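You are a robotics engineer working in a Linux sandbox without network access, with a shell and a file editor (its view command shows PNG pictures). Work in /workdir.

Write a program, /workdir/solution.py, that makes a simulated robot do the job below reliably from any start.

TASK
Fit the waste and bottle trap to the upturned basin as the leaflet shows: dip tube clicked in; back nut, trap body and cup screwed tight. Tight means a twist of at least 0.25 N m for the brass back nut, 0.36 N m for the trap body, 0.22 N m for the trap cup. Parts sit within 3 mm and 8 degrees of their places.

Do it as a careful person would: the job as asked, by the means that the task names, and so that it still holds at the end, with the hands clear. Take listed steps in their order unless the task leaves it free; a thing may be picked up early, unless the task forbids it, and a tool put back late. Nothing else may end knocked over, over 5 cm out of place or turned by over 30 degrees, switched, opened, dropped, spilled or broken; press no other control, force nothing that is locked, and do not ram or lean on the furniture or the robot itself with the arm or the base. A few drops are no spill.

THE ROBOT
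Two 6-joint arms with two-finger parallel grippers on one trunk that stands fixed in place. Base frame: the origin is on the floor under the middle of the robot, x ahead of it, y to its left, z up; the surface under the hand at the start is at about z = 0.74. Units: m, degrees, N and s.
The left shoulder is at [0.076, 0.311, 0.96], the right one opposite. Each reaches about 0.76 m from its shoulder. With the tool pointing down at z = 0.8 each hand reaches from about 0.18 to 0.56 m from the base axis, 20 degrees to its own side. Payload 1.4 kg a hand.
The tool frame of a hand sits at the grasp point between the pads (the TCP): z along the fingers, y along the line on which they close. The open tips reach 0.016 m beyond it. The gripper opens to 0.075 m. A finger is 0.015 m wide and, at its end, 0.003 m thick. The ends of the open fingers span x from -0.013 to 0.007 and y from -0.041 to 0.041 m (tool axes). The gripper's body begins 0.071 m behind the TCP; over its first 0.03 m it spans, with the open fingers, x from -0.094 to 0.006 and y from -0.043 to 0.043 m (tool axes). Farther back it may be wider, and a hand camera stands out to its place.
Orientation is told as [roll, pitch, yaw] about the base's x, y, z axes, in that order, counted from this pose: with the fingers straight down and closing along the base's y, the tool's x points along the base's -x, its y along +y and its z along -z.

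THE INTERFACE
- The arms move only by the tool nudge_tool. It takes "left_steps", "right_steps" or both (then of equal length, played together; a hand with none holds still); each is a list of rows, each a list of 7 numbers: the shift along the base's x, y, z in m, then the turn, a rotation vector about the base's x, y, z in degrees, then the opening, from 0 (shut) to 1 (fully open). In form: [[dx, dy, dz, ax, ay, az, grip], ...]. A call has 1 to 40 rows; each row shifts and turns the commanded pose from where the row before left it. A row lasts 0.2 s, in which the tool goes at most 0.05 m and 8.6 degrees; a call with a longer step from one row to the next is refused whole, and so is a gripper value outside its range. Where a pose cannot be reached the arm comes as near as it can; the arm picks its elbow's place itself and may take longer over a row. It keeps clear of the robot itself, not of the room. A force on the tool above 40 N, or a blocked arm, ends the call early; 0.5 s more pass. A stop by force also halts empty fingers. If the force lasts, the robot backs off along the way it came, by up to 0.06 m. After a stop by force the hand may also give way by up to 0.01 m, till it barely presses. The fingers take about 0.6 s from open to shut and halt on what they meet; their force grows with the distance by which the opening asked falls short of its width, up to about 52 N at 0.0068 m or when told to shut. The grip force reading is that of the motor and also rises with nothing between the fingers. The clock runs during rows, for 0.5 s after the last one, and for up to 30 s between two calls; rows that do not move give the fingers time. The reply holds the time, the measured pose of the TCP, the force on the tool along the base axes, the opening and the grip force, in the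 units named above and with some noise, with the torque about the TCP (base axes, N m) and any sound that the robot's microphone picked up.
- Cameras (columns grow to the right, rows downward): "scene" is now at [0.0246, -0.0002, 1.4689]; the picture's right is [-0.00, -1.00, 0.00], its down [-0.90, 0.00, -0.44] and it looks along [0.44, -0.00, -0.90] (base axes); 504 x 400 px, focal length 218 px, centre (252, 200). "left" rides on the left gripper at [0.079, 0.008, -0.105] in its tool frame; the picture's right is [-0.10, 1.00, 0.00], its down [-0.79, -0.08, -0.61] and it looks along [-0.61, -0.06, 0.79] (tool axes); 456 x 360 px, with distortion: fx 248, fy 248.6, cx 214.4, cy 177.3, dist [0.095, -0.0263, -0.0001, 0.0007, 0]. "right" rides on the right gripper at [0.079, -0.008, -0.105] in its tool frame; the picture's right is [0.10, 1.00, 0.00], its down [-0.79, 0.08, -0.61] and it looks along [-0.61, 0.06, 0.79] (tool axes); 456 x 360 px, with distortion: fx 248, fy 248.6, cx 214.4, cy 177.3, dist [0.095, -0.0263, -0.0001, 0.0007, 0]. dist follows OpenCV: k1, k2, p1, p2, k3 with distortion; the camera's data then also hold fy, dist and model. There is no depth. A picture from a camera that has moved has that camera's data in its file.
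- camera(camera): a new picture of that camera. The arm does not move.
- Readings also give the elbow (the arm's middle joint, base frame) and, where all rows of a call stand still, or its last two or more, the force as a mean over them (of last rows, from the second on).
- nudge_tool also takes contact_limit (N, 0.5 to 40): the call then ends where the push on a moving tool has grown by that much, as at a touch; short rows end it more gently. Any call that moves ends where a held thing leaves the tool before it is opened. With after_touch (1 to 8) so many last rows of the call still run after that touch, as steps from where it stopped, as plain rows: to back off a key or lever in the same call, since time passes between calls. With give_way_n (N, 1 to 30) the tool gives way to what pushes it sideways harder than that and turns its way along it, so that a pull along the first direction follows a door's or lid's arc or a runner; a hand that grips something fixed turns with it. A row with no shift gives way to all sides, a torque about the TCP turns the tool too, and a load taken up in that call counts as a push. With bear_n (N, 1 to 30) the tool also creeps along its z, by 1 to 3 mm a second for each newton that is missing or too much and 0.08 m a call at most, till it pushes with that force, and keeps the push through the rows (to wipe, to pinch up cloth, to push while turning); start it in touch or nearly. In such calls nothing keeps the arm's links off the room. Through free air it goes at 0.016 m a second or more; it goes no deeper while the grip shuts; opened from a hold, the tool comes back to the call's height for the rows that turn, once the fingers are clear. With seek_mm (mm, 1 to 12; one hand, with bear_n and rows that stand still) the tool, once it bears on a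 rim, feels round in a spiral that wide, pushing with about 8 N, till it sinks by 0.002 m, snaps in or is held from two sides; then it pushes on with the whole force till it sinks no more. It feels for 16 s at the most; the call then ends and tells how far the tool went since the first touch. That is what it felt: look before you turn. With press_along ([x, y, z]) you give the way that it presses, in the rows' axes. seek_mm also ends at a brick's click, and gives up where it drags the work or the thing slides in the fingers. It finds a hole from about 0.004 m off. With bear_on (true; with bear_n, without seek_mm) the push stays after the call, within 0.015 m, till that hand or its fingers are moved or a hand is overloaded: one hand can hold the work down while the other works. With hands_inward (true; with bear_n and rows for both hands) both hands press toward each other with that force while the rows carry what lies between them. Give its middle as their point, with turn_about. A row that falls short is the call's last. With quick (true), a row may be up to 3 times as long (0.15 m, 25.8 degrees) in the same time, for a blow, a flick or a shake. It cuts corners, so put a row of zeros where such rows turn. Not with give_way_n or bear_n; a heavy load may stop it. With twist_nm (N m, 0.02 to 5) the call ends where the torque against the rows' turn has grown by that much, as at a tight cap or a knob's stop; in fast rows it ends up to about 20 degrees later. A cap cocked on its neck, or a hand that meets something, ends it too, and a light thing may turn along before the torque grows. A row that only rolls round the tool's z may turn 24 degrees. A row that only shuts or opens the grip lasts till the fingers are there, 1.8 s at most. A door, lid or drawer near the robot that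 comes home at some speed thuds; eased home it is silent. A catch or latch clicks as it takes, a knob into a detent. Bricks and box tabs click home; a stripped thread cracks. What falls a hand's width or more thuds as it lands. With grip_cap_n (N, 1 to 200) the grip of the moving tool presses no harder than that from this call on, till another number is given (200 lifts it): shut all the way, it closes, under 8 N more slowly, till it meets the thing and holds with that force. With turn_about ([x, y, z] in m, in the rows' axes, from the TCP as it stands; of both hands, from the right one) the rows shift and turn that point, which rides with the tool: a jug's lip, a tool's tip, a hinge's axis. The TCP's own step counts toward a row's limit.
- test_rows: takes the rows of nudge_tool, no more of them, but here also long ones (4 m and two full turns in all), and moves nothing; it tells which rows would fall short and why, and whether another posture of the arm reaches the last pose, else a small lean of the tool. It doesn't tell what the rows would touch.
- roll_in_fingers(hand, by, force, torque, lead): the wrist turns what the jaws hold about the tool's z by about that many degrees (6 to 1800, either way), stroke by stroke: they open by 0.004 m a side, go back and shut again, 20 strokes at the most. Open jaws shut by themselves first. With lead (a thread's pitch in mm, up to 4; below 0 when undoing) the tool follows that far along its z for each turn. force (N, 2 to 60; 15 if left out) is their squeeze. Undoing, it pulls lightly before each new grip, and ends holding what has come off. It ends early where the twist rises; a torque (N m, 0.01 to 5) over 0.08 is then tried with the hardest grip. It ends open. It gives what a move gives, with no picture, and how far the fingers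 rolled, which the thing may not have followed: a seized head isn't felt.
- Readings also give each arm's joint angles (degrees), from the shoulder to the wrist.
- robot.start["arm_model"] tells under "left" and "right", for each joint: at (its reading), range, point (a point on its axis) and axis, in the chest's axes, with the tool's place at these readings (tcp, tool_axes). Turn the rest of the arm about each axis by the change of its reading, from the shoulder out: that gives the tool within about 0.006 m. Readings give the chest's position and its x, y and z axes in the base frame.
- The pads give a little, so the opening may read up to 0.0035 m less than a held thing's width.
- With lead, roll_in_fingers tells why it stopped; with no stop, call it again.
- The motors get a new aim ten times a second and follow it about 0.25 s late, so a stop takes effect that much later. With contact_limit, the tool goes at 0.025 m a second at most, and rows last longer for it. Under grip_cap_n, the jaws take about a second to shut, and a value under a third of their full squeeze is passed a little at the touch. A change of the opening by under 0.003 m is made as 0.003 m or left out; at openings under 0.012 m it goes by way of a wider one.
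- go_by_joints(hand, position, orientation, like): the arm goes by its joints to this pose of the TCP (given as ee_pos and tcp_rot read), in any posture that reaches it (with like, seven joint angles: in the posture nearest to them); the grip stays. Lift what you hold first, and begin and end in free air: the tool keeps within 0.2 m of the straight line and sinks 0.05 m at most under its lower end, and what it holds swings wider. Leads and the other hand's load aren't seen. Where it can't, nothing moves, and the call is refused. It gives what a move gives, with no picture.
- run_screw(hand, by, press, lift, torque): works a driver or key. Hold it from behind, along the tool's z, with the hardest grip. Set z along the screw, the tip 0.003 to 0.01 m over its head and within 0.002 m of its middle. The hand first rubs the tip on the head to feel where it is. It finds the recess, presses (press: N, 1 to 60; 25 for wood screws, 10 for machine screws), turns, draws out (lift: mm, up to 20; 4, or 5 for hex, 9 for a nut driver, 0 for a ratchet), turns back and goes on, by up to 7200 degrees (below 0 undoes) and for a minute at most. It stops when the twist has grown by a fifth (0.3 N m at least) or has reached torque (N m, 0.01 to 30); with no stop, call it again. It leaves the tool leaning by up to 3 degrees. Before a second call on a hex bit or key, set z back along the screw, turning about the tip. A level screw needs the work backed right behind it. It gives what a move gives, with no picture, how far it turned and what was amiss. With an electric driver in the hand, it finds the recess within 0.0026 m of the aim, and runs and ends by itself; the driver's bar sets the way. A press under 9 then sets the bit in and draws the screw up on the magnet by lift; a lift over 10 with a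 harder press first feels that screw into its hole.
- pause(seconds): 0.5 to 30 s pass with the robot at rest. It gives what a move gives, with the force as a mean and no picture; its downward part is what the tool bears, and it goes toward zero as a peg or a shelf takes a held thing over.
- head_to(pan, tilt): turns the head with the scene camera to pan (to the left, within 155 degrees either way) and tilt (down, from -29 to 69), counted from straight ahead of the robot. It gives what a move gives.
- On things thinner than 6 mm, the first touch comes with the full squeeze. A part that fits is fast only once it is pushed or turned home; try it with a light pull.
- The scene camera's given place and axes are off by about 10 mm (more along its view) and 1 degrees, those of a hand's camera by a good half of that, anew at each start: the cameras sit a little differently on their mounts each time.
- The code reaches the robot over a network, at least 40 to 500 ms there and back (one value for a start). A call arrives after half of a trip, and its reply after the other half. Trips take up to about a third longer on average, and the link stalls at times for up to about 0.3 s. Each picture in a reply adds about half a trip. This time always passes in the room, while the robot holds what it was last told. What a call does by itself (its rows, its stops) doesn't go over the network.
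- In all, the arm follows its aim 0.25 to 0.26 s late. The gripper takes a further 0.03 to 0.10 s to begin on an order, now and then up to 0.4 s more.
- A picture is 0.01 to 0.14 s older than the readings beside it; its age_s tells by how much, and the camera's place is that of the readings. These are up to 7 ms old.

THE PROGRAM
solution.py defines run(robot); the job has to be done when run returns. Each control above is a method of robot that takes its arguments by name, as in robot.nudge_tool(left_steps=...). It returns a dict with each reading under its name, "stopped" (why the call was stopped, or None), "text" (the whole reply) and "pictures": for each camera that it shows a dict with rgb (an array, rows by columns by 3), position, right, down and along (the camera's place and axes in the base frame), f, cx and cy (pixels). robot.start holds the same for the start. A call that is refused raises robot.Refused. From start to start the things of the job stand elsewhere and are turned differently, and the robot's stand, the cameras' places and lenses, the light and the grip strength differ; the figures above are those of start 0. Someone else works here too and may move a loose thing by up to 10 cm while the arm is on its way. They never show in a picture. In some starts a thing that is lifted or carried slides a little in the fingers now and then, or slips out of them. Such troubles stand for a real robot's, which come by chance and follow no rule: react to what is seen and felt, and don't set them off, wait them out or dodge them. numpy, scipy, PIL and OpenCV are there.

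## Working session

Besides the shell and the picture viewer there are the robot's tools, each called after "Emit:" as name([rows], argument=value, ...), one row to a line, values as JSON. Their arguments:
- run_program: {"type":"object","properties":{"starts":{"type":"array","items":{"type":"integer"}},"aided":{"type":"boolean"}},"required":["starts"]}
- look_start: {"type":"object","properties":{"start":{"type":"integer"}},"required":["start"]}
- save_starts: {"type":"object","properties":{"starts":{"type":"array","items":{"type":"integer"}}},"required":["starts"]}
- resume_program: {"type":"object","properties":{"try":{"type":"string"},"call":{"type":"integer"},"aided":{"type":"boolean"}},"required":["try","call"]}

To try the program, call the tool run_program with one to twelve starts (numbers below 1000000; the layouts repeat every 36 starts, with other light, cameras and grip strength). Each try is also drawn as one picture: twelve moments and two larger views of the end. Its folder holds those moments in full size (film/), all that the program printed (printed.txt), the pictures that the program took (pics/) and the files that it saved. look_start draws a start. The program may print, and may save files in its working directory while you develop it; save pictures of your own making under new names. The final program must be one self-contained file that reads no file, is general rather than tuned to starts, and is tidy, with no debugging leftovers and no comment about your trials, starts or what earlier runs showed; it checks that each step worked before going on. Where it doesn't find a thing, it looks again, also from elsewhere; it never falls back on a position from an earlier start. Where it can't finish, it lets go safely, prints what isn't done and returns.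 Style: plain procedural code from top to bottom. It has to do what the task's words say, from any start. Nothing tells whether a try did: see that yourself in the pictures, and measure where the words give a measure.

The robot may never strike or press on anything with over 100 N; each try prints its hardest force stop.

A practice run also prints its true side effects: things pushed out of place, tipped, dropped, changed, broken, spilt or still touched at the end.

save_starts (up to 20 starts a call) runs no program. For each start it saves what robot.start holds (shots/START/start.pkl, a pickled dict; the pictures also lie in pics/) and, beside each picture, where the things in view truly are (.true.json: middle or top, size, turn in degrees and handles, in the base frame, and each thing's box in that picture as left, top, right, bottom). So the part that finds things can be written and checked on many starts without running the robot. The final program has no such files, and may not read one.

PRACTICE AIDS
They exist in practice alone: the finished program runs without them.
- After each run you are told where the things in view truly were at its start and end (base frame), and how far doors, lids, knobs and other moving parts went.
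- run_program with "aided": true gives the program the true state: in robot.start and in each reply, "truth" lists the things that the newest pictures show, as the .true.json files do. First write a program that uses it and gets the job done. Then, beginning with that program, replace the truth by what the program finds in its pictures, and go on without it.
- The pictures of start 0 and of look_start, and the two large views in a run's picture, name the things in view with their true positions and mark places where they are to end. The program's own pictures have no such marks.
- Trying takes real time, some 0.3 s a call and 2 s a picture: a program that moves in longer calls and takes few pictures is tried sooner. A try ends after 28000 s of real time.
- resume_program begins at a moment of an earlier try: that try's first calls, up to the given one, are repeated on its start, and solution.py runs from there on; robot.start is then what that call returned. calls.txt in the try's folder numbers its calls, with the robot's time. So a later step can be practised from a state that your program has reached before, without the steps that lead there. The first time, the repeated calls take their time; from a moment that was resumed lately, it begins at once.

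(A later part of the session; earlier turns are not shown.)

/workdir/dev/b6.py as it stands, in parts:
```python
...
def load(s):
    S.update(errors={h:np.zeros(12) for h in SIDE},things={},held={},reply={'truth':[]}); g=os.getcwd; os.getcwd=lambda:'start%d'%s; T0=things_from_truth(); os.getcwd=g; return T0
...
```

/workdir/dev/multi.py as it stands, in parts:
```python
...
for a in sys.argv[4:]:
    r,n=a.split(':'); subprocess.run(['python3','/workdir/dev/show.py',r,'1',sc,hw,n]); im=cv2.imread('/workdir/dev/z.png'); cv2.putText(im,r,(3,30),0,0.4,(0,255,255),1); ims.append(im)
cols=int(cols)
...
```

Emit:
run_program(starts=[345,346,347,348,351,352,354,355,356,357,358,359])

```text
start 345: the program ran to its end; ended at 2221 s after 931 calls; force stops 0; side effects: none; picture: runs/104_start345/film.png
truly, at the start (base frame, m): upturned steel basin middle [0.48, 0.09, 0.806], turned -90.0 degrees; thick rubber washer middle [0.389, 0.529, 0.757], turned -109.0 degrees; grey overflow collar middle [0.286, 0.205, 0.75], turned 29.0 degrees; thick rubber washer middle [0.331, 0.358, 0.757], turned -109.0 degrees; white plastic washer middle [0.36, 0.443, 0.755], turned -109.0 degrees; small red washer middle [0.431, 0.366, 0.755], turned -109.0 degrees; blue sealing ring middle [0.463, 0.461, 0.756], turned -109.0 degrees; brass back nut middle [0.321, -0.317, 0.745], turned -107.0 degrees; trap body middle [0.738, -0.055, 0.766], turned 67.0 degrees; grey dip tube middle [0.501, -0.374, 0.756], turned 74.0 degrees; trap cup middle [0.641, -0.199, 0.764], turned 163.0 degrees; blue taped plastic pipe middle [0.418, -0.515, 0.792], turned -90.0 degrees; long copper pipe middle [0.482, -0.515, 0.804], turned -90.0 degrees; red taped copper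 pipe middle [0.418, -0.565, 0.792], turned -90.0 degrees; long plastic pipe middle [0.482, -0.565, 0.804], turned -90.0 degrees; washer board middle [0.404, 0.429, 0.747], turned -109.0 degrees
truly, at the end (base frame, m): upturned steel basin middle [0.479, 0.09, 0.806], turned -90.0 degrees; grey overflow collar middle [0.477, 0.101, 0.826], turned 94.0 degrees; blue sealing ring middle [0.478, 0.09, 0.92], turned 152.0 degrees; brass back nut middle [0.479, 0.09, 0.85], turned 15.0 degrees; trap body middle [0.49, 0.081, 0.895], turned -35.0 degrees; trap cup middle [0.479, 0.09, 0.945], turned -155.0 degrees; blue taped plastic pipe middle [0.418, -0.515, 0.792], turned -90.0 degrees; red taped copper pipe middle [0.418, -0.565, 0.792], turned -90.0 degrees; grey blanking plug middle [0.418, -0.615, 0.769], turned -90.0 degrees; long copper pipe middle [0.482, -0.515, 0.804], turned -90.0 degrees; long plastic pipe middle [0.482, -0.565, 0.804], turned -90.0 degrees; washer board middle [0.403, 0.429, 0.747], turned -109.0 degrees; pipe stand middle [0.45, -0.59, 0.753], turned -90.0 degrees; red taped plastic pipe middle [0.482, -0.615, 0.786], turned -90.0 degrees
The first rubber washer is seen in its place.
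The overflow collar is seen in its place.
The second rubber washer is seen in its place.
The white washer is seen in its place.
The back nut bears a twist of 0.59 N m.
The back nut is seen in its place.
The red washer is seen in its place.
The trap body bears a twist of 0.75 N m.
The trap body is seen in its place.
The dip tube is seen in its place.
The blue ring is seen in its place.
The trap cup bears a twist of 0.52 N m.
The trap cup is seen in its place.
All parts are fitted; the back nut, the trap body and the cup are tight.

start 346: the program ran to its end; ended at 2057 s after 876 calls; force stops 0; side effects: none; picture: runs/104_start346/film.png
truly, at the start (base frame, m): upturned steel basin middle [0.355, 0.149, 0.806], turned -85.0 degrees; thick rubber washer middle [0.294, 0.542, 0.757], turned -85.0 degrees; grey overflow collar middle [0.434, -0.111, 0.75], turned 18.0 degrees; thick rubber washer middle [0.309, 0.362, 0.757], turned -85.0 degrees; white plastic washer middle [0.302, 0.452, 0.755], turned -85.0 degrees; small red washer middle [0.398, 0.41, 0.755], turned -85.0 degrees; blue sealing ring middle [0.389, 0.509, 0.756], turned -85.0 degrees; brass back nut middle [0.256, -0.305, 0.745], turned 40.0 degrees; trap body middle [0.578, -0.056, 0.766], turned 0.0 degrees; grey dip tube middle [0.371, -0.301, 0.756], turned -44.0 degrees; trap cup middle [0.686, -0.18, 0.764], turned -152.0 degrees; blue taped plastic pipe middle [0.368, -0.465, 0.792], turned -90.0 degrees; long copper pipe middle [0.432, -0.465, 0.804], turned -90.0 degrees; red taped copper pipe middle [0.368, -0.515, 0.792], turned -90.0 degrees; grey blanking plug middle [0.368, -0.565, 0.769], turned -90.0 degrees; washer board middle [0.347, 0.456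, 0.747], turned -85.0 degrees
truly, at the end (base frame, m): upturned steel basin middle [0.349, 0.152, 0.806], turned -85.0 degrees; grey overflow collar middle [0.361, 0.154, 0.826], turned 7.0 degrees; blue sealing ring middle [0.349, 0.153, 0.92], turned 161.0 degrees; brass back nut middle [0.349, 0.152, 0.85], turned 123.0 degrees; trap body middle [0.363, 0.157, 0.895], turned 18.0 degrees; trap cup middle [0.349, 0.152, 0.945], turned -101.0 degrees; blue taped plastic pipe middle [0.368, -0.465, 0.792], turned -90.0 degrees; red taped copper pipe middle [0.368, -0.515, 0.792], turned -90.0 degrees; grey blanking plug middle [0.368, -0.565, 0.769], turned -90.0 degrees; washer board middle [0.346, 0.456, 0.747], turned -86.0 degrees; long copper pipe middle [0.432, -0.465, 0.804], turned -90.0 degrees; long plastic pipe middle [0.432, -0.515, 0.804], turned -90.0 degrees; pipe stand middle [0.4, -0.54, 0.753], turned -90.0 degrees; red taped plastic pipe middle [0.432, -0.565, 0.786], turned -90.0 degrees
The first rubber washer is seen in its place.
The overflow collar is seen in its place.
The second rubber washer is seen in its place.
The white washer is seen in its place.
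Trying the back nut again: the nut slipped out of the fingers.
The back nut bears a twist of 0.59 N m.
The back nut is seen in its place.
The red washer is seen in its place.
The trap body bears a twist of 0.61 N m.
The trap body is seen in its place.
The dip tube is seen in its place.
Trying the blue ring again: the blue slipped out of the fingers.
The blue ring is seen in its place.
The trap cup bears a twist of 0.57 N m.
The trap cup is seen in its place.
All parts are fitted; the back nut, the trap body and the cup are tight.

start 347: the program ran to its end; ended at 3128 s after 1175 calls; force stops 0; side effects: none; picture: runs/104_start347/film.png
truly, at the start (base frame, m): upturned steel basin middle [0.522, 0.018, 0.806], turned -91.0 degrees; thick rubber washer middle [0.447, 0.464, 0.757], turned -85.0 degrees; grey overflow collar middle [0.723, -0.104, 0.75], turned -154.0 degrees; thick rubber washer middle [0.463, 0.285, 0.757], turned -85.0 degrees; white plastic washer middle [0.455, 0.375, 0.755], turned -85.0 degrees; small red washer middle [0.551, 0.333, 0.755], turned -85.0 degrees; blue sealing ring middle [0.542, 0.433, 0.756], turned -85.0 degrees; brass back nut middle [0.497, -0.434, 0.745], turned -41.0 degrees; trap body middle [0.323, 0.091, 0.766], turned 101.0 degrees; grey dip tube middle [0.409, -0.206, 0.756], turned -155.0 degrees; trap cup middle [0.764, -0.282, 0.764], turned -58.0 degrees; blue taped plastic pipe middle [0.468, -0.565, 0.792], turned -90.0 degrees; red taped copper pipe middle [0.468, -0.615, 0.792], turned -90.0 degrees; long copper pipe middle [0.532, -0.565, 0.804], turned -90.0 degrees; washer board middle [0.501, 0.379, 0.747], turned -85.0 degrees; grey blanking plug middle [0.468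, -0.665, 0.769], turned -90.0 degrees
truly, at the end (base frame, m): upturned steel basin middle [0.518, 0.018, 0.806], turned -92.0 degrees; grey overflow collar middle [0.509, 0.011, 0.826], turned -144.0 degrees; blue sealing ring middle [0.518, 0.018, 0.92], turned 151.0 degrees; brass back nut middle [0.518, 0.018, 0.85], turned 7.0 degrees; trap body middle [0.509, 0.007, 0.895], turned -132.0 degrees; trap cup middle [0.518, 0.018, 0.945], turned 11.0 degrees; blue taped plastic pipe middle [0.468, -0.565, 0.792], turned -90.0 degrees; red taped copper pipe middle [0.468, -0.615, 0.792], turned -90.0 degrees
The first rubber washer is seen in its place.
The overflow collar is seen in its place.
The second rubber washer is seen in its place.
The white washer is seen in its place.
Trying the back nut again: the nut slipped out of the fingers.
The back nut bears a twist of 0.58 N m.
The back nut is seen in its place.
Trying the red washer again: the red slipped out of the fingers.
The red washer is seen in its place.
The trap body bears a twist of 0.57 N m.
The trap body is seen in its place.
The dip tube is seen in its place.
The blue ring is seen in its place.
The trap cup bears a twist of 0.49 N m.
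The trap cup is seen in its place.
All parts are fitted; the back nut, the trap body and the cup are tight.

start 348: the program ran to its end; ended at 2691 s after 951 calls; force stops 0; side effects: none; picture: runs/104_start348/film.png
truly, at the start (base frame, m): upturned steel basin middle [0.41, 0.03, 0.806], turned 12.0 degrees; thick rubber washer middle [0.453, 0.467, 0.757], turned -120.0 degrees; grey overflow collar middle [0.517, -0.472, 0.75], turned -1.0 degrees; thick rubber washer middle [0.365, 0.31, 0.757], turned -120.0 degrees; white plastic washer middle [0.409, 0.389, 0.755], turned -120.0 degrees; small red washer middle [0.464, 0.3, 0.755], turned -120.0 degrees; blue sealing ring middle [0.514, 0.387, 0.756], turned -120.0 degrees; brass back nut middle [0.58, -0.346, 0.745], turned 165.0 degrees; trap body middle [0.675, -0.031, 0.766], turned 101.0 degrees; grey dip tube middle [0.441, -0.33, 0.756], turned 56.0 degrees; trap cup middle [0.632, -0.219, 0.764], turned -120.0 degrees; blue taped plastic pipe middle [0.418, -0.565, 0.792], turned -90.0 degrees; red taped copper pipe middle [0.418, -0.615, 0.792], turned -90.0 degrees; long copper pipe middle [0.482, -0.565, 0.804], turned -90.0 degrees; long plastic pipe middle [0.482, -0.615, 0.804], turned -90.0 degrees; grey blanking plug middle [0.418, -0.665, 0.769], turned -90.0 degrees
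truly, at the end (base frame, m): upturned steel basin middle [0.405, 0.028, 0.806], turned 11.0 degrees; grey overflow collar middle [0.413, 0.037, 0.826], turned 47.0 degrees; blue sealing ring middle [0.406, 0.028, 0.92], turned 159.0 degrees; brass back nut middle [0.405, 0.028, 0.85], turned -167.0 degrees; trap body middle [0.405, 0.014, 0.895], turned -93.0 degrees; trap cup middle [0.405, 0.028, 0.945], turned -83.0 degrees; blue taped plastic pipe middle [0.418, -0.565, 0.792], turned -90.0 degrees; red taped copper pipe middle [0.418, -0.615, 0.792], turned -90.0 degrees; grey blanking plug middle [0.418, -0.665, 0.769], turned -90.0 degrees; long copper pipe middle [0.482, -0.565, 0.804], turned -90.0 degrees; long plastic pipe middle [0.482, -0.615, 0.804], turned -90.0 degrees; washer board middle [0.447, 0.367, 0.747], turned -119.0 degrees; pipe stand middle [0.45, -0.64, 0.753], turned -90.0 degrees; red taped plastic pipe middle [0.482, -0.665, 0.786], turned -90.0 degrees
The first rubber washer is seen in its place.
The overflow collar is seen in its place.
The second rubber washer is seen in its place.
The white washer is seen in its place.
The back nut bears a twist of 0.58 N m.
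The back nut is seen in its place.
The red washer is seen in its place.
The trap body bears a twist of 0.64 N m.
The trap body is seen in its place.
The dip tube is seen in its place.
Trying the blue ring again: the blue slipped out of the fingers.
Trying the blue ring again: the blue slipped out of the fingers.
Trying the blue ring again: the blue slipped out of the fingers.
Trying the blue ring again: the blue did not go over.
Trying the blue ring again: the blue slipped out of the fingers.
The blue ring is seen in its place.
The trap cup bears a twist of 0.43 N m.
The trap cup is seen in its place.
All parts are fitted; the back nut, the trap body and the cup are tight.

start 351: the program ran to its end; ended at 3111 s after 1268 calls; force stops 0; side effects: none; picture: runs/104_start351/film.png
truly, at the start (base frame, m): upturned steel basin middle [0.486, 0.032, 0.806], turned -18.0 degrees; thick rubber washer middle [0.369, 0.461, 0.757], turned -96.0 degrees; grey overflow collar middle [0.348, -0.212, 0.75], turned 174.0 degrees; thick rubber washer middle [0.35, 0.282, 0.757], turned -96.0 degrees; white plastic washer middle [0.359, 0.372, 0.755], turned -96.0 degrees; small red washer middle [0.445, 0.312, 0.755], turned -96.0 degrees; blue sealing ring middle [0.456, 0.412, 0.756], turned -96.0 degrees; brass back nut middle [0.349, -0.389, 0.745], turned -37.0 degrees; trap body middle [0.491, -0.367, 0.766], turned 37.0 degrees; grey dip tube middle [0.537, -0.185, 0.756], turned -113.0 degrees; trap cup middle [0.714, -0.222, 0.764], turned -173.0 degrees; washer board middle [0.405, 0.367, 0.747], turned -96.0 degrees
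truly, at the end (base frame, m): upturned steel basin middle [0.485, 0.033, 0.806], turned -19.0 degrees; grey overflow collar middle [0.474, 0.033, 0.826], turned 174.0 degrees; blue sealing ring middle [0.485, 0.033, 0.92], turned 148.0 degrees; brass back nut middle [0.485, 0.033, 0.85], turned 69.0 degrees; trap body middle [0.497, 0.04, 0.895], turned 31.0 degrees; trap cup middle [0.485, 0.033, 0.945], turned -142.0 degrees; washer board middle [0.404, 0.367, 0.747], turned -97.0 degrees; blue taped plastic pipe middle [0.468, -0.565, 0.792], turned -90.0 degrees; red taped copper pipe middle [0.468, -0.615, 0.792], turned -90.0 degrees; grey blanking plug middle [0.468, -0.665, 0.769], turned -90.0 degrees
The first rubber washer is seen in its place.
The overflow collar is seen in its place.
The second rubber washer is seen in its place.
Trying the white washer again: the white does not go down.
The white washer is seen in its place.
The back nut bears a twist of 0.54 N m.
The back nut is seen in its place.
The red washer is seen in its place.
The trap body bears a twist of 0.67 N m.
The trap body is seen in its place.
The dip tube is seen in its place.
The blue ring is seen in its place.
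The trap cup bears a twist of 0.53 N m.
The trap cup is seen in its place.
All parts are fitted; the back nut, the trap body and the cup are tight.

start 352: the program ran to its end; ended at 1959 s after 865 calls; force stops 0; side effects: none; picture: runs/104_start352/film.png
truly, at the start (base frame, m): upturned steel basin middle [0.43, -0.01, 0.806], turned -90.0 degrees; thick rubber washer middle [0.347, 0.392, 0.757], turned -108.0 degrees; grey overflow collar middle [0.392, -0.398, 0.75], turned -89.0 degrees; thick rubber washer middle [0.291, 0.221, 0.757], turned -108.0 degrees; white plastic washer middle [0.319, 0.307, 0.755], turned -108.0 degrees; small red washer middle [0.391, 0.231, 0.755], turned -108.0 degrees; blue sealing ring middle [0.422, 0.326, 0.756], turned -108.0 degrees; brass back nut middle [0.274, -0.408, 0.745], turned 150.0 degrees; trap body middle [0.318, -0.265, 0.766], turned -102.0 degrees; grey dip tube middle [0.493, -0.267, 0.756], turned 79.0 degrees; trap cup middle [0.537, -0.399, 0.764], turned -171.0 degrees; washer board middle [0.363, 0.292, 0.747], turned -108.0 degrees; thread tape spool middle [0.35, 0.77, 0.748], turned -90.0 degrees
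truly, at the end (base frame, m): upturned steel basin middle [0.426, -0.011, 0.806], turned -92.0 degrees; thick rubber washer middle [0.426, -0.012, 0.839], turned 129.0 degrees; grey overflow collar middle [0.435, -0.016, 0.826], turned -27.0 degrees; white plastic washer middle [0.425, -0.012, 0.843], turned 125.0 degrees; blue sealing ring middle [0.426, -0.012, 0.92], turned 139.0 degrees; brass back nut middle [0.426, -0.011, 0.85], turned 129.0 degrees; trap body middle [0.414, -0.02, 0.895], turned -144.0 degrees; grey dip tube middle [0.426, -0.011, 0.916], turned -85.0 degrees; trap cup middle [0.426, -0.011, 0.945], turned -119.0 degrees; blue taped plastic pipe middle [0.368, -0.615, 0.792], turned -90.0 degrees; red taped copper pipe middle [0.368, -0.665, 0.792], turned -90.0 degrees; long copper pipe middle [0.432, -0.615, 0.804], turned -90.0 degrees; long plastic pipe middle [0.432, -0.665, 0.804], turned -90.0 degrees; grey blanking plug middle [0.368, -0.715, 0.769], turned -90.0 degrees; washer board middle [0.364, 0.292, 0.747], turned -108.0 degrees; pipe stand middle [0.4, -0.69, 0.753], turned -90.0 degrees
The first rubber washer is seen in its place.
The overflow collar is seen in its place.
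The second rubber washer is seen in its place.
The white washer is seen in its place.
The back nut bears a twist of 0.51 N m.
The back nut is seen in its place.
The red washer is seen in its place.
The trap body bears a twist of 0.64 N m.
The trap body is seen in its place.
The dip tube is seen in its place.
The blue ring is seen in its place.
The trap cup bears a twist of 0.48 N m.
The trap cup is seen in its place.
All parts are fitted; the back nut, the trap body and the cup are tight.

start 354: the program ran to its end; ended at 3646 s after 1320 calls; force stops 0; side effects: none; picture: runs/104_start354/film.png
truly, at the start (base frame, m): upturned steel basin middle [0.43, -0.06, 0.806], turned -90.0 degrees; thick rubber washer middle [0.337, 0.35, 0.757], turned -67.0 degrees; grey overflow collar middle [0.228, -0.095, 0.75], turned -180.0 degrees; thick rubber washer middle [0.408, 0.185, 0.757], turned -67.0 degrees; white plastic washer middle [0.372, 0.267, 0.755], turned -67.0 degrees; small red washer middle [0.476, 0.258, 0.755], turned -67.0 degrees; blue sealing ring middle [0.437, 0.35, 0.756], turned -67.0 degrees; brass back nut middle [0.65, -0.186, 0.745], turned -5.0 degrees; trap body middle [0.295, -0.439, 0.766], turned 36.0 degrees; grey dip tube middle [0.518, -0.371, 0.756], turned -103.0 degrees; trap cup middle [0.261, -0.299, 0.764], turned -110.0 degrees; washer board middle [0.414, 0.285, 0.747], turned -67.0 degrees
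truly, at the end (base frame, m): upturned steel basin middle [0.422, -0.057, 0.806], turned -92.0 degrees; thick rubber washer middle [0.422, -0.057, 0.839], turned -55.0 degrees; grey overflow collar middle [0.426, -0.046, 0.826], turned 68.0 degrees; white plastic washer middle [0.421, -0.057, 0.843], turned -57.0 degrees; blue sealing ring middle [0.422, -0.057, 0.92], turned 148.0 degrees; brass back nut middle [0.422, -0.057, 0.85], turned 6.0 degrees; trap body middle [0.417, -0.07, 0.895], turned -110.0 degrees; grey dip tube middle [0.422, -0.057, 0.916], turned -68.0 degrees; trap cup middle [0.422, -0.057, 0.945], turned -143.0 degrees; blue taped plastic pipe middle [0.368, -0.665, 0.792], turned -90.0 degrees; red taped copper pipe middle [0.368, -0.715, 0.792], turned -90.0 degrees; long copper pipe middle [0.432, -0.665, 0.804], turned -90.0 degrees; thread tape spool middle [0.35, 0.72, 0.748], turned -90.0 degrees; long plastic pipe middle [0.432, -0.715, 0.804], turned -90.0 degrees; grey blanking plug middle [0.368, -0.765, 0.769], turned -90.0 degrees; washer board middle [0.414, 0.285, 0.747], turned -67.0 degrees
Trying the first rubber washer again: the first rubber does not go down.
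Trying the first rubber washer again: the first rubber slipped out of the fingers.
The first rubber washer is seen in its place.
The overflow collar is seen in its place.
The second rubber washer is seen in its place.
The white washer is seen in its place.
Trying the back nut again: the nut has slid in the fingers.
The back nut bears a twist of 0.52 N m.
The back nut is seen in its place.
The red washer is seen in its place.
The trap body bears a twist of 0.75 N m.
The trap body is seen in its place.
The dip tube is seen in its place.
Trying the blue ring again: the blue slipped out of the fingers.
Trying the blue ring again: the blue slipped out of the fingers.
The blue ring is seen in its place.
The trap cup bears a twist of 0.56 N m.
The trap cup is seen in its place.
All parts are fitted; the back nut, the trap body and the cup are tight.

start 355: the program ran to its end; ended at 2555 s after 1040 calls; force stops 0; side effects: none; picture: runs/104_start355/film.png
truly, at the start (base frame, m): upturned steel basin middle [0.421, 0.083, 0.806], turned -92.0 degrees; thick rubber washer middle [0.361, 0.502, 0.757], turned -68.0 degrees; grey overflow collar middle [0.277, -0.355, 0.75], turned -9.0 degrees; thick rubber washer middle [0.428, 0.335, 0.757], turned -68.0 degrees; white plastic washer middle [0.395, 0.418, 0.755], turned -68.0 degrees; small red washer middle [0.499, 0.406, 0.755], turned -68.0 degrees; blue sealing ring middle [0.461, 0.499, 0.756], turned -68.0 degrees; brass back nut middle [0.654, -0.046, 0.745], turned -68.0 degrees; trap body middle [0.382, -0.285, 0.766], turned 81.0 degrees; grey dip tube middle [0.27, -0.236, 0.756], turned -107.0 degrees; trap cup middle [0.568, -0.185, 0.764], turned -47.0 degrees; washer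 board middle [0.437, 0.435, 0.747], turned -68.0 degrees
truly, at the end (base frame, m): upturned steel basin middle [0.414, 0.085, 0.806], turned -99.0 degrees; grey overflow collar middle [0.416, 0.097, 0.826], turned 80.0 degrees; blue sealing ring middle [0.415, 0.085, 0.92], turned -97.0 degrees; brass back nut middle [0.414, 0.085, 0.85], turned -46.0 degrees; trap body middle [0.429, 0.084, 0.895], turned -5.0 degrees; trap cup middle [0.414, 0.085, 0.945], turned -3.0 degrees; blue taped plastic pipe middle [0.368, -0.515, 0.792], turned -90.0 degrees; red taped copper pipe middle [0.368, -0.565, 0.792], turned -90.0 degrees; grey blanking plug middle [0.368, -0.615, 0.769], turned -90.0 degrees; long copper pipe middle [0.432, -0.515, 0.804], turned -90.0 degrees; long plastic pipe middle [0.432, -0.565, 0.804], turned -90.0 degrees; pipe stand middle [0.4, -0.59, 0.753], turned -90.0 degrees; red taped plastic pipe middle [0.432, -0.615, 0.786], turned -90.0 degrees; washer board middle [0.44, 0.437, 0.747], turned -69.0 degrees
The first rubber washer is seen in its place.
Trying the overflow collar again: the hand does not get down to the collar.
Trying the overflow collar again: the hand does not get down to the collar.
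Trying the overflow collar again: the hand does not get down to the collar.
Trying the overflow collar again: the hand does not get down to the collar.
Trying the overflow collar again: the hand does not get down to the collar.
The overflow collar is seen in its place.
The second rubber washer is seen in its place.
The white washer is seen in its place.
The back nut bears a twist of 0.40 N m.
The back nut is seen in its place.
The red washer is seen in its place.
The trap body bears a twist of 0.66 N m.
The trap body is seen in its place.
The dip tube is seen in its place.
Trying the blue ring again: the blue slipped out of the fingers.
Trying the blue ring again: the blue slipped out of the fingers.
The blue ring is seen in its place.
The trap cup bears a twist of 0.49 N m.
The trap cup is seen in its place.
All parts are fitted; the back nut, the trap body and the cup are tight.

start 356: the program ran to its end; ended at 2154 s after 873 calls; force stops 0; side effects: none; picture: runs/104_start356/film.png
truly, at the start (base frame, m): upturned steel basin middle [0.384, 0.09, 0.806], turned -79.0 degrees; thick rubber washer middle [0.357, 0.53, 0.757], turned -100.0 degrees; grey overflow collar middle [0.254, -0.216, 0.75], turned -108.0 degrees; thick rubber washer middle [0.327, 0.353, 0.757], turned -100.0 degrees; white plastic washer middle [0.342, 0.442, 0.755], turned -100.0 degrees; small red washer middle [0.424, 0.377, 0.755], turned -100.0 degrees; blue sealing ring middle [0.441, 0.475, 0.756], turned -100.0 degrees; brass back nut middle [0.364, -0.141, 0.745], turned 148.0 degrees; trap body middle [0.491, -0.365, 0.766], turned -15.0 degrees; grey dip tube middle [0.397, -0.251, 0.756], turned -62.0 degrees; trap cup middle [0.582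, -0.192, 0.764], turned 72.0 degrees; blue taped plastic pipe middle [0.368, -0.515, 0.792], turned -90.0 degrees; red taped copper pipe middle [0.368, -0.565, 0.792], turned -90.0 degrees; long copper pipe middle [0.432, -0.515, 0.804], turned -90.0 degrees; long plastic pipe middle [0.432, -0.565, 0.804], turned -90.0 degrees; grey blanking plug middle [0.368, -0.615, 0.769], turned -90.0 degrees
truly, at the end (base frame, m): upturned steel basin middle [0.383, 0.095, 0.806], turned -81.0 degrees; grey overflow collar middle [0.372, 0.091, 0.826], turned -155.0 degrees; blue sealing ring middle [0.383, 0.096, 0.92], turned 144.0 degrees; brass back nut middle [0.383, 0.095, 0.85], turned 175.0 degrees; trap body middle [0.397, 0.094, 0.895], turned -5.0 degrees; trap cup middle [0.383, 0.095, 0.945], turned 82.0 degrees; blue taped plastic pipe middle [0.368, -0.515, 0.792], turned -90.0 degrees; red taped copper pipe middle [0.368, -0.565, 0.792], turned -90.0 degrees; grey blanking plug middle [0.368, -0.615, 0.769], turned -90.0 degrees; long copper pipe middle [0.432, -0.515, 0.804], turned -90.0 degrees; long plastic pipe middle [0.432, -0.565, 0.804], turned -90.0 degrees; washer board middle [0.388, 0.433, 0.747], turned -100.0 degrees; pipe stand middle [0.4, -0.59, 0.753], turned -90.0 degrees; red taped plastic pipe middle [0.432, -0.615, 0.786], turned -90.0 degrees
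The first rubber washer is seen in its place.
The overflow collar is seen in its place.
The second rubber washer is seen in its place.
The white washer is seen in its place.
The back nut bears a twist of 0.53 N m.
The back nut is seen in its place.
The red washer is seen in its place.
The trap body bears a twist of 0.73 N m.
The trap body is seen in its place.
The dip tube is seen in its place.
Trying the blue ring again: the blue slipped out of the fingers.
The blue ring is seen in its place.
The trap cup bears a twist of 0.43 N m.
The trap cup is seen in its place.
All parts are fitted; the back nut, the trap body and the cup are tight.

start 357: the program ran to its end; ended at 2499 s after 1020 calls; force stops 0; side effects: none; picture: runs/104_start357/film.png
truly, at the start (base frame, m): upturned steel basin middle [0.43, 0.09, 0.806], turned -90.0 degrees; thick rubber washer middle [0.305, 0.508, 0.757], turned -76.0 degrees; grey overflow collar middle [0.284, -0.173, 0.75], turned -103.0 degrees; thick rubber washer middle [0.35, 0.333, 0.757], turned -76.0 degrees; white plastic washer middle [0.328, 0.421, 0.755], turned -76.0 degrees; small red washer middle [0.429, 0.395, 0.755], turned -76.0 degrees; blue sealing ring middle [0.404, 0.492, 0.756], turned -76.0 degrees; brass back nut middle [0.264, -0.367, 0.745], turned 65.0 degrees; trap body middle [0.224, 0.016, 0.766], turned 107.0 degrees; grey dip tube middle [0.549, -0.108, 0.756], turned -156.0 degrees; trap cup middle [0.451, -0.232, 0.764], turned -16.0 degrees; blue taped plastic pipe middle [0.368, -0.515, 0.792], turned -90.0 degrees; long copper pipe middle [0.432, -0.515, 0.804], turned -90.0 degrees; red taped copper pipe middle [0.368, -0.565, 0.792], turned -90.0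 degrees; washer board middle [0.372, 0.432, 0.747], turned -76.0 degrees; long plastic pipe middle [0.432, -0.565, 0.804], turned -90.0 degrees
truly, at the end (base frame, m): upturned steel basin middle [0.425, 0.084, 0.806], turned -89.0 degrees; grey overflow collar middle [0.427, 0.072, 0.826], turned -81.0 degrees; blue sealing ring middle [0.426, 0.084, 0.92], turned -34.0 degrees; brass back nut middle [0.425, 0.084, 0.85], turned -159.0 degrees; trap body middle [0.412, 0.089, 0.895], turned 158.0 degrees; trap cup middle [0.425, 0.084, 0.945], turned 40.0 degrees; blue taped plastic pipe middle [0.368, -0.515, 0.792], turned -90.0 degrees; red taped copper pipe middle [0.368, -0.565, 0.792], turned -90.0 degrees; grey blanking plug middle [0.368, -0.615, 0.769], turned -90.0 degrees; washer board middle [0.371, 0.432, 0.747], turned -76.0 degrees; long copper pipe middle [0.432, -0.515, 0.804], turned -90.0 degrees; long plastic pipe middle [0.432, -0.565, 0.804], turned -90.0 degrees; pipe stand middle [0.4, -0.59, 0.753], turned -90.0 degrees; red taped plastic pipe middle [0.432, -0.615, 0.786], turned -90.0 degrees
The first rubber washer is seen in its place.
The overflow collar is seen in its place.
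The second rubber washer is seen in its place.
The white washer is seen in its place.
The back nut bears a twist of 0.58 N m.
The back nut is seen in its place.
The red washer is seen in its place.
The trap body bears a twist of 0.67 N m.
The trap body is seen in its place.
The dip tube is seen in its place.
Trying the blue ring again: the blue slipped out of the fingers.
The blue ring is seen in its place.
Trying the trap cup again: the cup did not catch its thread.
Trying the trap cup again: the cup did not catch its thread.
Trying the trap cup again: the cup did not catch its thread.
Trying the trap cup again: the cup did not catch its thread.
The trap cup bears a twist of 0.62 N m.
The trap cup is seen in its place.
All parts are fitted; the back nut, the trap body and the cup are tight.

start 358: the program ran to its end; ended at 2184 s after 917 calls; force stops 0; side effects: none; picture: runs/104_start358/film.png
truly, at the start (base frame, m): upturned steel basin middle [0.402, -0.057, 0.806], turned -99.0 degrees; thick rubber washer middle [0.452, 0.378, 0.757], turned -113.0 degrees; grey overflow collar middle [0.656, -0.202, 0.75], turned 160.0 degrees; thick rubber washer middle [0.382, 0.212, 0.757], turned -113.0 degrees; white plastic washer middle [0.417, 0.295, 0.755], turned -113.0 degrees; small red washer middle [0.483, 0.213, 0.755], turned -113.0 degrees; blue sealing ring middle [0.521, 0.305, 0.756], turned -113.0 degrees; brass back nut middle [0.241, -0.281, 0.745], turned -114.0 degrees; trap body middle [0.535, -0.398, 0.766], turned -3.0 degrees; grey dip tube middle [0.433, -0.285, 0.756], turned -149.0 degrees; trap cup middle [0.267, -0.377, 0.764], turned 104.0 degrees; washer board middle [0.46, 0.277, 0.747], turned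 -113.0 degrees
truly, at the end (base frame, m): upturned steel basin middle [0.394, -0.059, 0.806], turned -107.0 degrees; thick rubber washer middle [0.394, -0.059, 0.839], turned 117.0 degrees; grey overflow collar middle [0.382, -0.055, 0.826], turned 164.0 degrees; white plastic washer middle [0.393, -0.059, 0.843], turned 107.0 degrees; blue sealing ring middle [0.394, -0.059, 0.92], turned 127.0 degrees; brass back nut middle [0.394, -0.059, 0.85], turned -118.0 degrees; trap body middle [0.39, -0.073, 0.895], turned -106.0 degrees; grey dip tube middle [0.394, -0.059, 0.916], turned -154.0 degrees; trap cup middle [0.394, -0.059, 0.945], turned -144.0 degrees; blue taped plastic pipe middle [0.368, -0.665, 0.792], turned -90.0 degrees; red taped copper pipe middle [0.368, -0.715, 0.792], turned -90.0 degrees; long copper pipe middle [0.432, -0.665, 0.804], turned -90.0 degrees; thread tape spool middle [0.35, 0.72, 0.748], turned -90.0 degrees; long plastic pipe middle [0.432, -0.715, 0.804], turned -90.0 degrees; grey blanking plug middle [0.368, -0.765, 0.769], turned -90.0 degrees; pipe stand middle [0.4, -0.74, 0.753], turned -90.0 degrees
The first rubber washer is seen in its place.
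The overflow collar is seen in its place.
Trying the second rubber washer again: the second rubber did not go over.
The second rubber washer is seen in its place.
Trying the white washer again: the white does not go down.
The white washer is seen in its place.
The back nut bears a twist of 0.58 N m.
The back nut is seen in its place.
The red washer is seen in its place.
The trap body bears a twist of 0.75 N m.
The trap body is seen in its place.
The dip tube is seen in its place.
The blue ring is seen in its place.
The trap cup bears a twist of 0.54 N m.
The trap cup is seen in its place.
All parts are fitted; the back nut, the trap body and the cup are tight.

start 359: the program ran to its end; ended at 2145 s after 898 calls; force stops 0; side effects: none; picture: runs/104_start359/film.png
truly, at the start (base frame, m): upturned steel basin middle [0.364, -0.079, 0.806], turned -177.0 degrees; thick rubber washer middle [0.33, 0.306, 0.757], turned -86.0 degrees; grey overflow collar middle [0.258, -0.29, 0.75], turned 87.0 degrees; thick rubber washer middle [0.343, 0.127, 0.757], turned -86.0 degrees; white plastic washer middle [0.336, 0.216, 0.755], turned -86.0 degrees; small red washer middle [0.432, 0.173, 0.755], turned -86.0 degrees; blue sealing ring middle [0.424, 0.273, 0.756], turned -86.0 degrees; brass back nut middle [0.276, -0.501, 0.745], turned -49.0 degrees; trap body middle [0.306, -0.385, 0.766], turned 179.0 degrees; grey dip tube middle [0.429, -0.564, 0.756], turned -142.0 degrees; trap cup middle [0.456, -0.352, 0.764], turned -154.0 degrees; washer board middle [0.382, 0.22, 0.747], turned -86.0 degrees
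truly, at the end (base frame, m): upturned steel basin middle [0.354, -0.083, 0.806], turned -179.0 degrees; thick rubber washer middle [0.354, -0.083, 0.839], turned -72.0 degrees; grey overflow collar middle [0.363, -0.077, 0.826], turned 37.0 degrees; white plastic washer middle [0.353, -0.082, 0.843], turned -73.0 degrees; blue sealing ring middle [0.353, -0.083, 0.92], turned 135.0 degrees; brass back nut middle [0.354, -0.083, 0.85], turned 66.0 degrees; trap body middle [0.354, -0.097, 0.895], turned -87.0 degrees; grey dip tube middle [0.354, -0.083, 0.916], turned -95.0 degrees; trap cup middle [0.354, -0.083, 0.945], turned -105.0 degrees; blue taped plastic pipe middle [0.368, -0.665, 0.792], turned -90.0 degrees; red taped copper pipe middle [0.368, -0.715, 0.792], turned -90.0 degrees; long copper pipe middle [0.432, -0.665, 0.804], turned -90.0 degrees; thread tape spool middle [0.35, 0.72, 0.748], turned -90.0 degrees; long plastic pipe middle [0.432, -0.715, 0.804], turned -90.0 degrees; grey blanking plug middle [0.368, -0.765, 0.769], turned -90.0 degrees
truly, parts that move: brown mailer right inner wall turns from 90 (shut) to 0 (open) degrees: 0 at the start, 0 to 0 on the way, 0 at the end
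The first rubber washer is seen in its place.
The overflow collar is seen in its place.
The second rubber washer is seen in its place.
The white washer is seen in its place.
The back nut bears a twist of 0.53 N m.
The back nut is seen in its place.
Trying the red washer again: the red slipped out of the fingers.
The red washer is seen in its place.
The trap body bears a twist of 0.74 N m.
The trap body is seen in its place.
The dip tube is seen in its place.
Trying the blue ring again: the blue was held too loosely.
The blue ring is seen in its place.
The trap cup bears a twist of 0.53 N m.
The trap cup is seen in its place.
All parts are fitted; the back nut, the trap body and the cup are tight.
```

```bash
cd /workdir; cmp solution.py runs/104_start345/solution.py && echo same; ls runs/104_start345/pics | tail -4; ls runs/104_start345/pics | wc -l; ls runs/104_start345/film | tr '\n' ' '; cat runs/104_start345/pics/$(ls runs/104_start345/pics | grep json | tail -1) | head -c 500; tail -3 runs/104_start345/calls.txt
```

```text
same
984_left.json
984_left.png
998_left.json
998_left.png
322
00_0s.png 01_46s.png 02_121s.png 03_194s.png 04_315s.png 05_491s.png 06_754s.png 07_933s.png 08_1154s.png 09_1425s.png 10_1853s.png 11_2221s.png {"position": [0.3504, 0.0875, 1.0858], "right": [-0.0185, 0.9953, 0.0945], "down": [0.4316, -0.0773, 0.8987], "along": [0.9018, 0.0575, -0.4282], "f": 248.0, "cx": 214.4, "cy": 177.3, "fy": 248.6, "dist": [0.095, -0.0263, -0.0001, 0.0007, 0], "model": "radial", "age_s": 0.027}929 2214.5 s camera
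930 2215.5 s go_by_joints
931 2220.8 s nudge_tool
```

View /workdir/runs/104_start355/film.png

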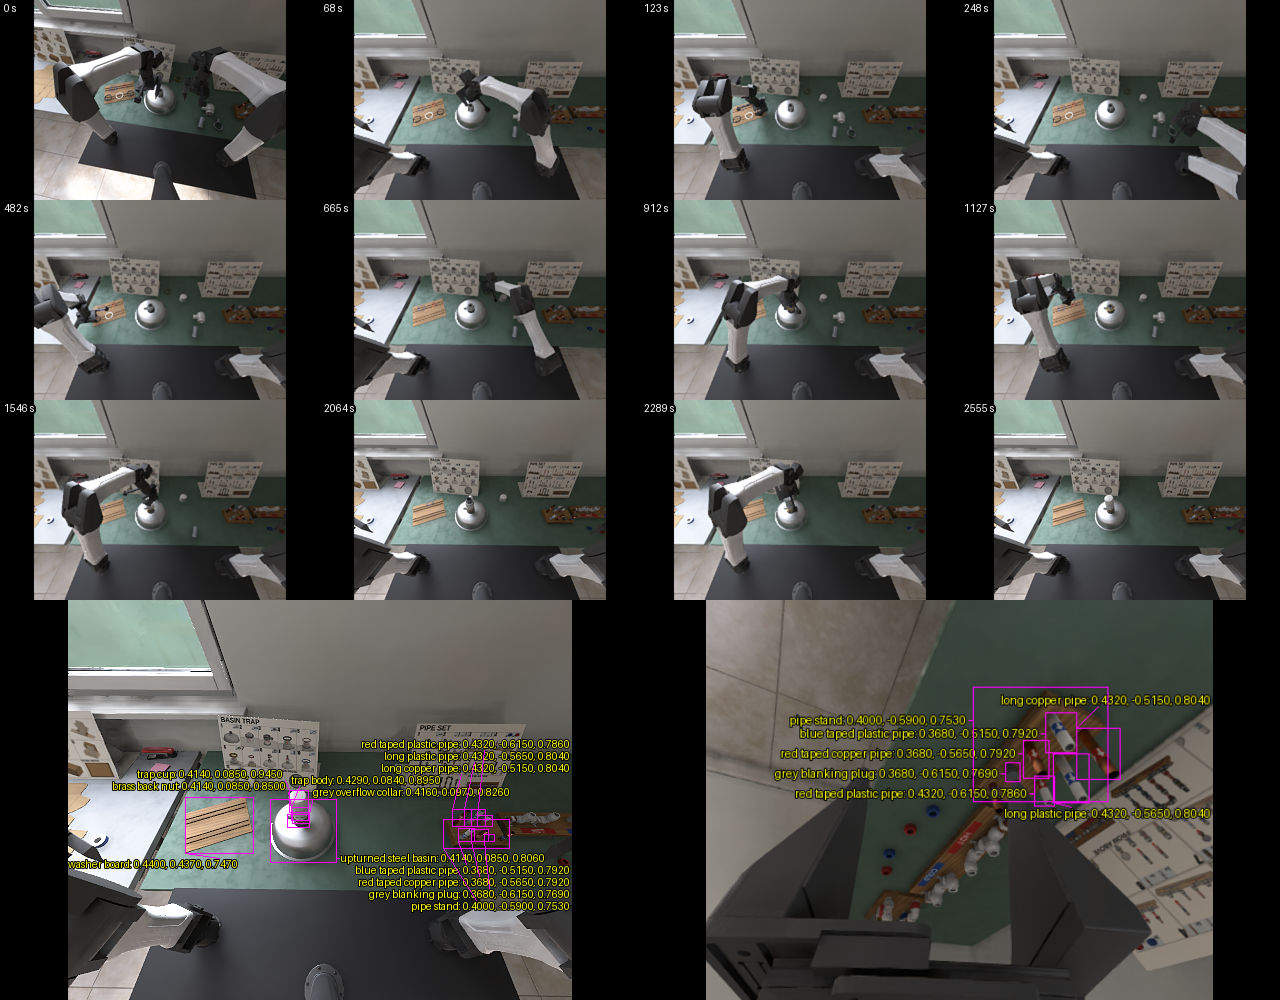

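```bash
cd /workdir; cat > dev/v1.py <<'EOF'
import glob,json,re,cv2,numpy as np
AX={345:(.479,.09),346:(.349,.152),347:(.518,.018),348:(.405,.028),351:(.485,.033),352:(.426,-.011),354:(.422,-.057),355:(.414,.085),356:(.383,.095),357:(.425,.084),358:(.394,-.059),359:(.354,-.083)}
def proj(j,X):
    d=np.array(X)-j['position']; z=d@j['along']
    return np.array([j['cx']+j['f']*(d@j['right'])/z,j['cy']+j['f']*(d@j['down'])/z]),np.linalg.norm(d),np.degrees(np.arccos(-d[2]/np.linalg.norm(d)))
sheets={'red':[],'blue':[]}
for s,(x,y) in AX.items():
    fs=sorted((f for f in glob.glob(f'runs/104_start{s}/pics/*.json') if 'scene' not in f and 'true' not in f),key=lambda f:int(re.findall(r'(\d+)_\w+\.json',f)[0]))
    for what,z,zc in (('red',0.871,0.842),('blue',0.92,0.90)):
        best=None
        for f in fs:
            j=json.load(open(f)); uv,d,sl=proj(j,(x,y,z))
            if not(0.12<d<0.21 and sl>38 and 40<uv[0]<416 and 40<uv[1]<320): continue
            im=cv2.imread(f[:-4]+'png'); u,v=uv.astype(int); w=im[max(0,v-40):v+40,max(0,u-45):u+45].astype(float)+4
            b,g,r=w[...,0],w[...,1],w[...,2]
            n=((r>1.5*g)&(r>1.5*b)&(g<1.35*b)).sum() if what=='red' else ((b>1.45*r)&(b>1.25*g)).sum()
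            held=np.linalg.norm(uv-[215,160])<35 and d<0.145
            if n>(120 if what=='red' else 60) and not held and abs(d-0.15)<0.012 and abs(sl-50)<10: best=(f,im,proj(j,(x,y,zc))[0])
        if best is None: sheets[what].append(np.zeros((380,266,3),np.uint8)); continue
        f,im,uv=best; u,v=uv.astype(int); im=cv2.copyMakeBorder(im,200,200,200,200,0)
        t=cv2.resize(im[v+200-105:v+200+85,u+200-66:u+200+67],None,fx=2,fy=2,interpolation=cv2.INTER_CUBIC)
        cv2.putText(t,f"{s} {f.split('/')[-1][:-5]}",(3,16),0,0.55,(0,255,255),1); sheets[what].append(t)
for k,ts in sheets.items(): cv2.imwrite(f'dev/check_{k}.png',np.vstack([np.hstack(ts[:6]),np.hstack(ts[6:])]))
EOF
python3 dev/v1.py
```

```text
(no output)
```

View /workdir/dev/check_red.png

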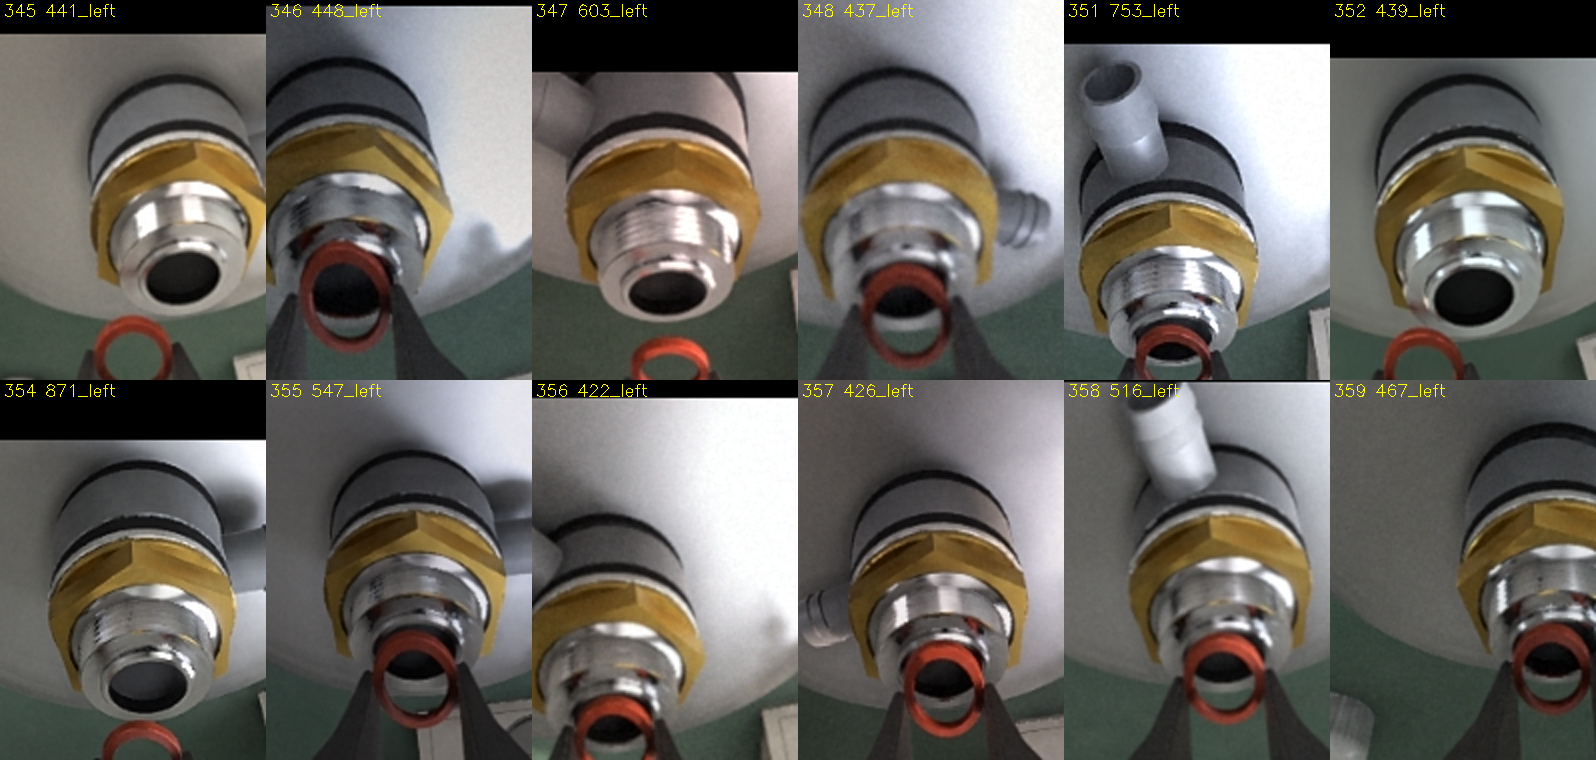

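View /workdir/dev/check_blue.png

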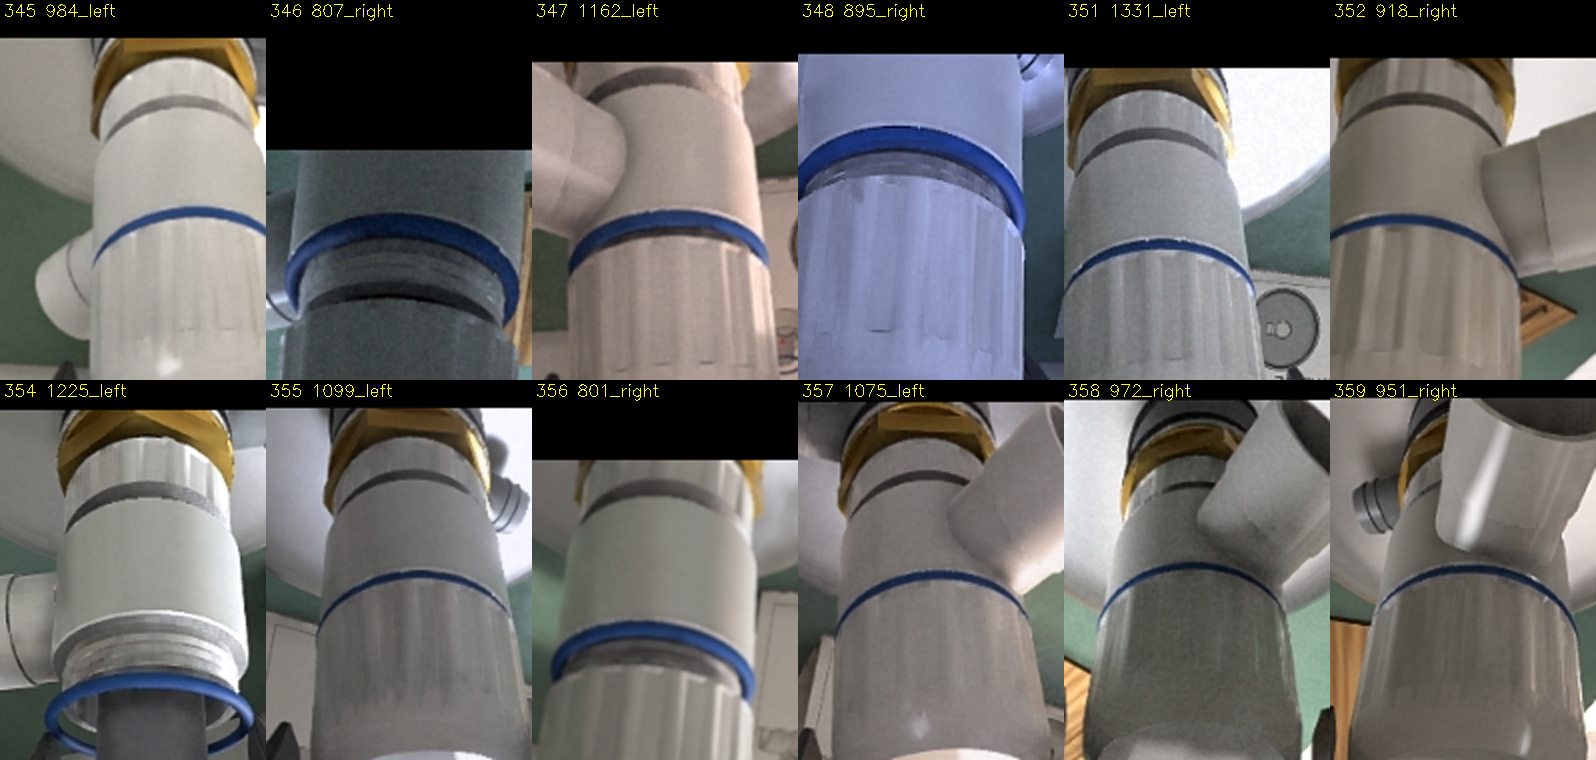

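```bash
cd /workdir; cat > dev/v2.py <<'EOF'
exec(open('dev/v1.py').read().split('sheets=')[0])
rows={'red':[],'tube':[]}
for s,(x,y) in AX.items():
    fs=sorted((f for f in glob.glob(f'runs/104_start{s}/pics/*.json') if 'scene' not in f and 'true' not in f),key=lambda f:int(re.findall(r'(\d+)_\w+\.json',f)[0]))
    for what,z,zc in (('red',0.871,0.868),('tube',0.962,0.94)):
        hits=[]
        for f in fs:
            j=json.load(open(f)); uv,d,sl=proj(j,(x,y,z))
            if not(0.1<d<0.24 and 20<uv[0]<436 and 20<uv[1]<340): continue
            im=cv2.imread(f[:-4]+'png'); u,v=uv.astype(int); w=im[max(0,v-40):v+40,max(0,u-45):u+45].astype(float)+4
            b,g,r=w[...,0],w[...,1],w[...,2]
            n=((r>1.55*g)&(r>1.5*b)&(g<1.25*b)).sum() if what=='red' else ((b>1.7*r)&(b>1.35*g)).sum()
            if n>(200 if what=='red' else 120): hits.append((f,im,proj(j,(x,y,zc))[0]))
        if not hits: rows[what].append(np.zeros((240,256,3),np.uint8)); continue
        f,im,uv=hits[-1 if what=='red' else 0]; u,v=uv.astype(int); im=cv2.copyMakeBorder(im,200,200,200,200,0)
        t=cv2.resize(im[v+200-75:v+200+75,u+200-80:u+200+80],(256,240),interpolation=cv2.INTER_CUBIC)[::-1,::-1].copy()
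        cv2.putText(t,f"{s} {f.split('/')[-1][:-5]}",(3,16),0,0.55,(0,255,255),1); rows[what].append(t)
ts=rows['red']+rows['tube']
cv2.imwrite('dev/z.png',np.vstack([np.hstack(ts[i:i+6]) for i in range(0,24,6)]))
EOF
python3 dev/v2.py; cat runs/104*/printed.txt | grep -c slipped; grep -l slipped runs/104*/printed.txt | wc -l; cat runs/104*/printed.txt | grep "Trying" | sed 's/.*: //' | sort | uniq -c | sort -rn; cat runs/104*/printed.txt | grep "twist" | awk '{k=$2" "$3; if(!(k in lo)||$8<lo[k])lo[k]=$8; if($8>hi[k])hi[k]=$8} END{for(k in lo)print k,lo[k],hi[k]}'
```

```text
16
8
     11 the blue slipped out of the fingers.
      5 the hand does not get down to the collar.
      4 the cup did not catch its thread.
      2 the white does not go down.
      2 the red slipped out of the fingers.
      2 the nut slipped out of the fingers.
      1 the second rubber did not go over.
      1 the nut has slid in the fingers.
      1 the first rubber slipped out of the fingers.
      1 the first rubber does not go down.
      1 the blue was held too loosely.
      1 the blue did not go over.
trap body 0.57 0.75
back nut 0.40 0.59
trap cup 0.43 0.62
```

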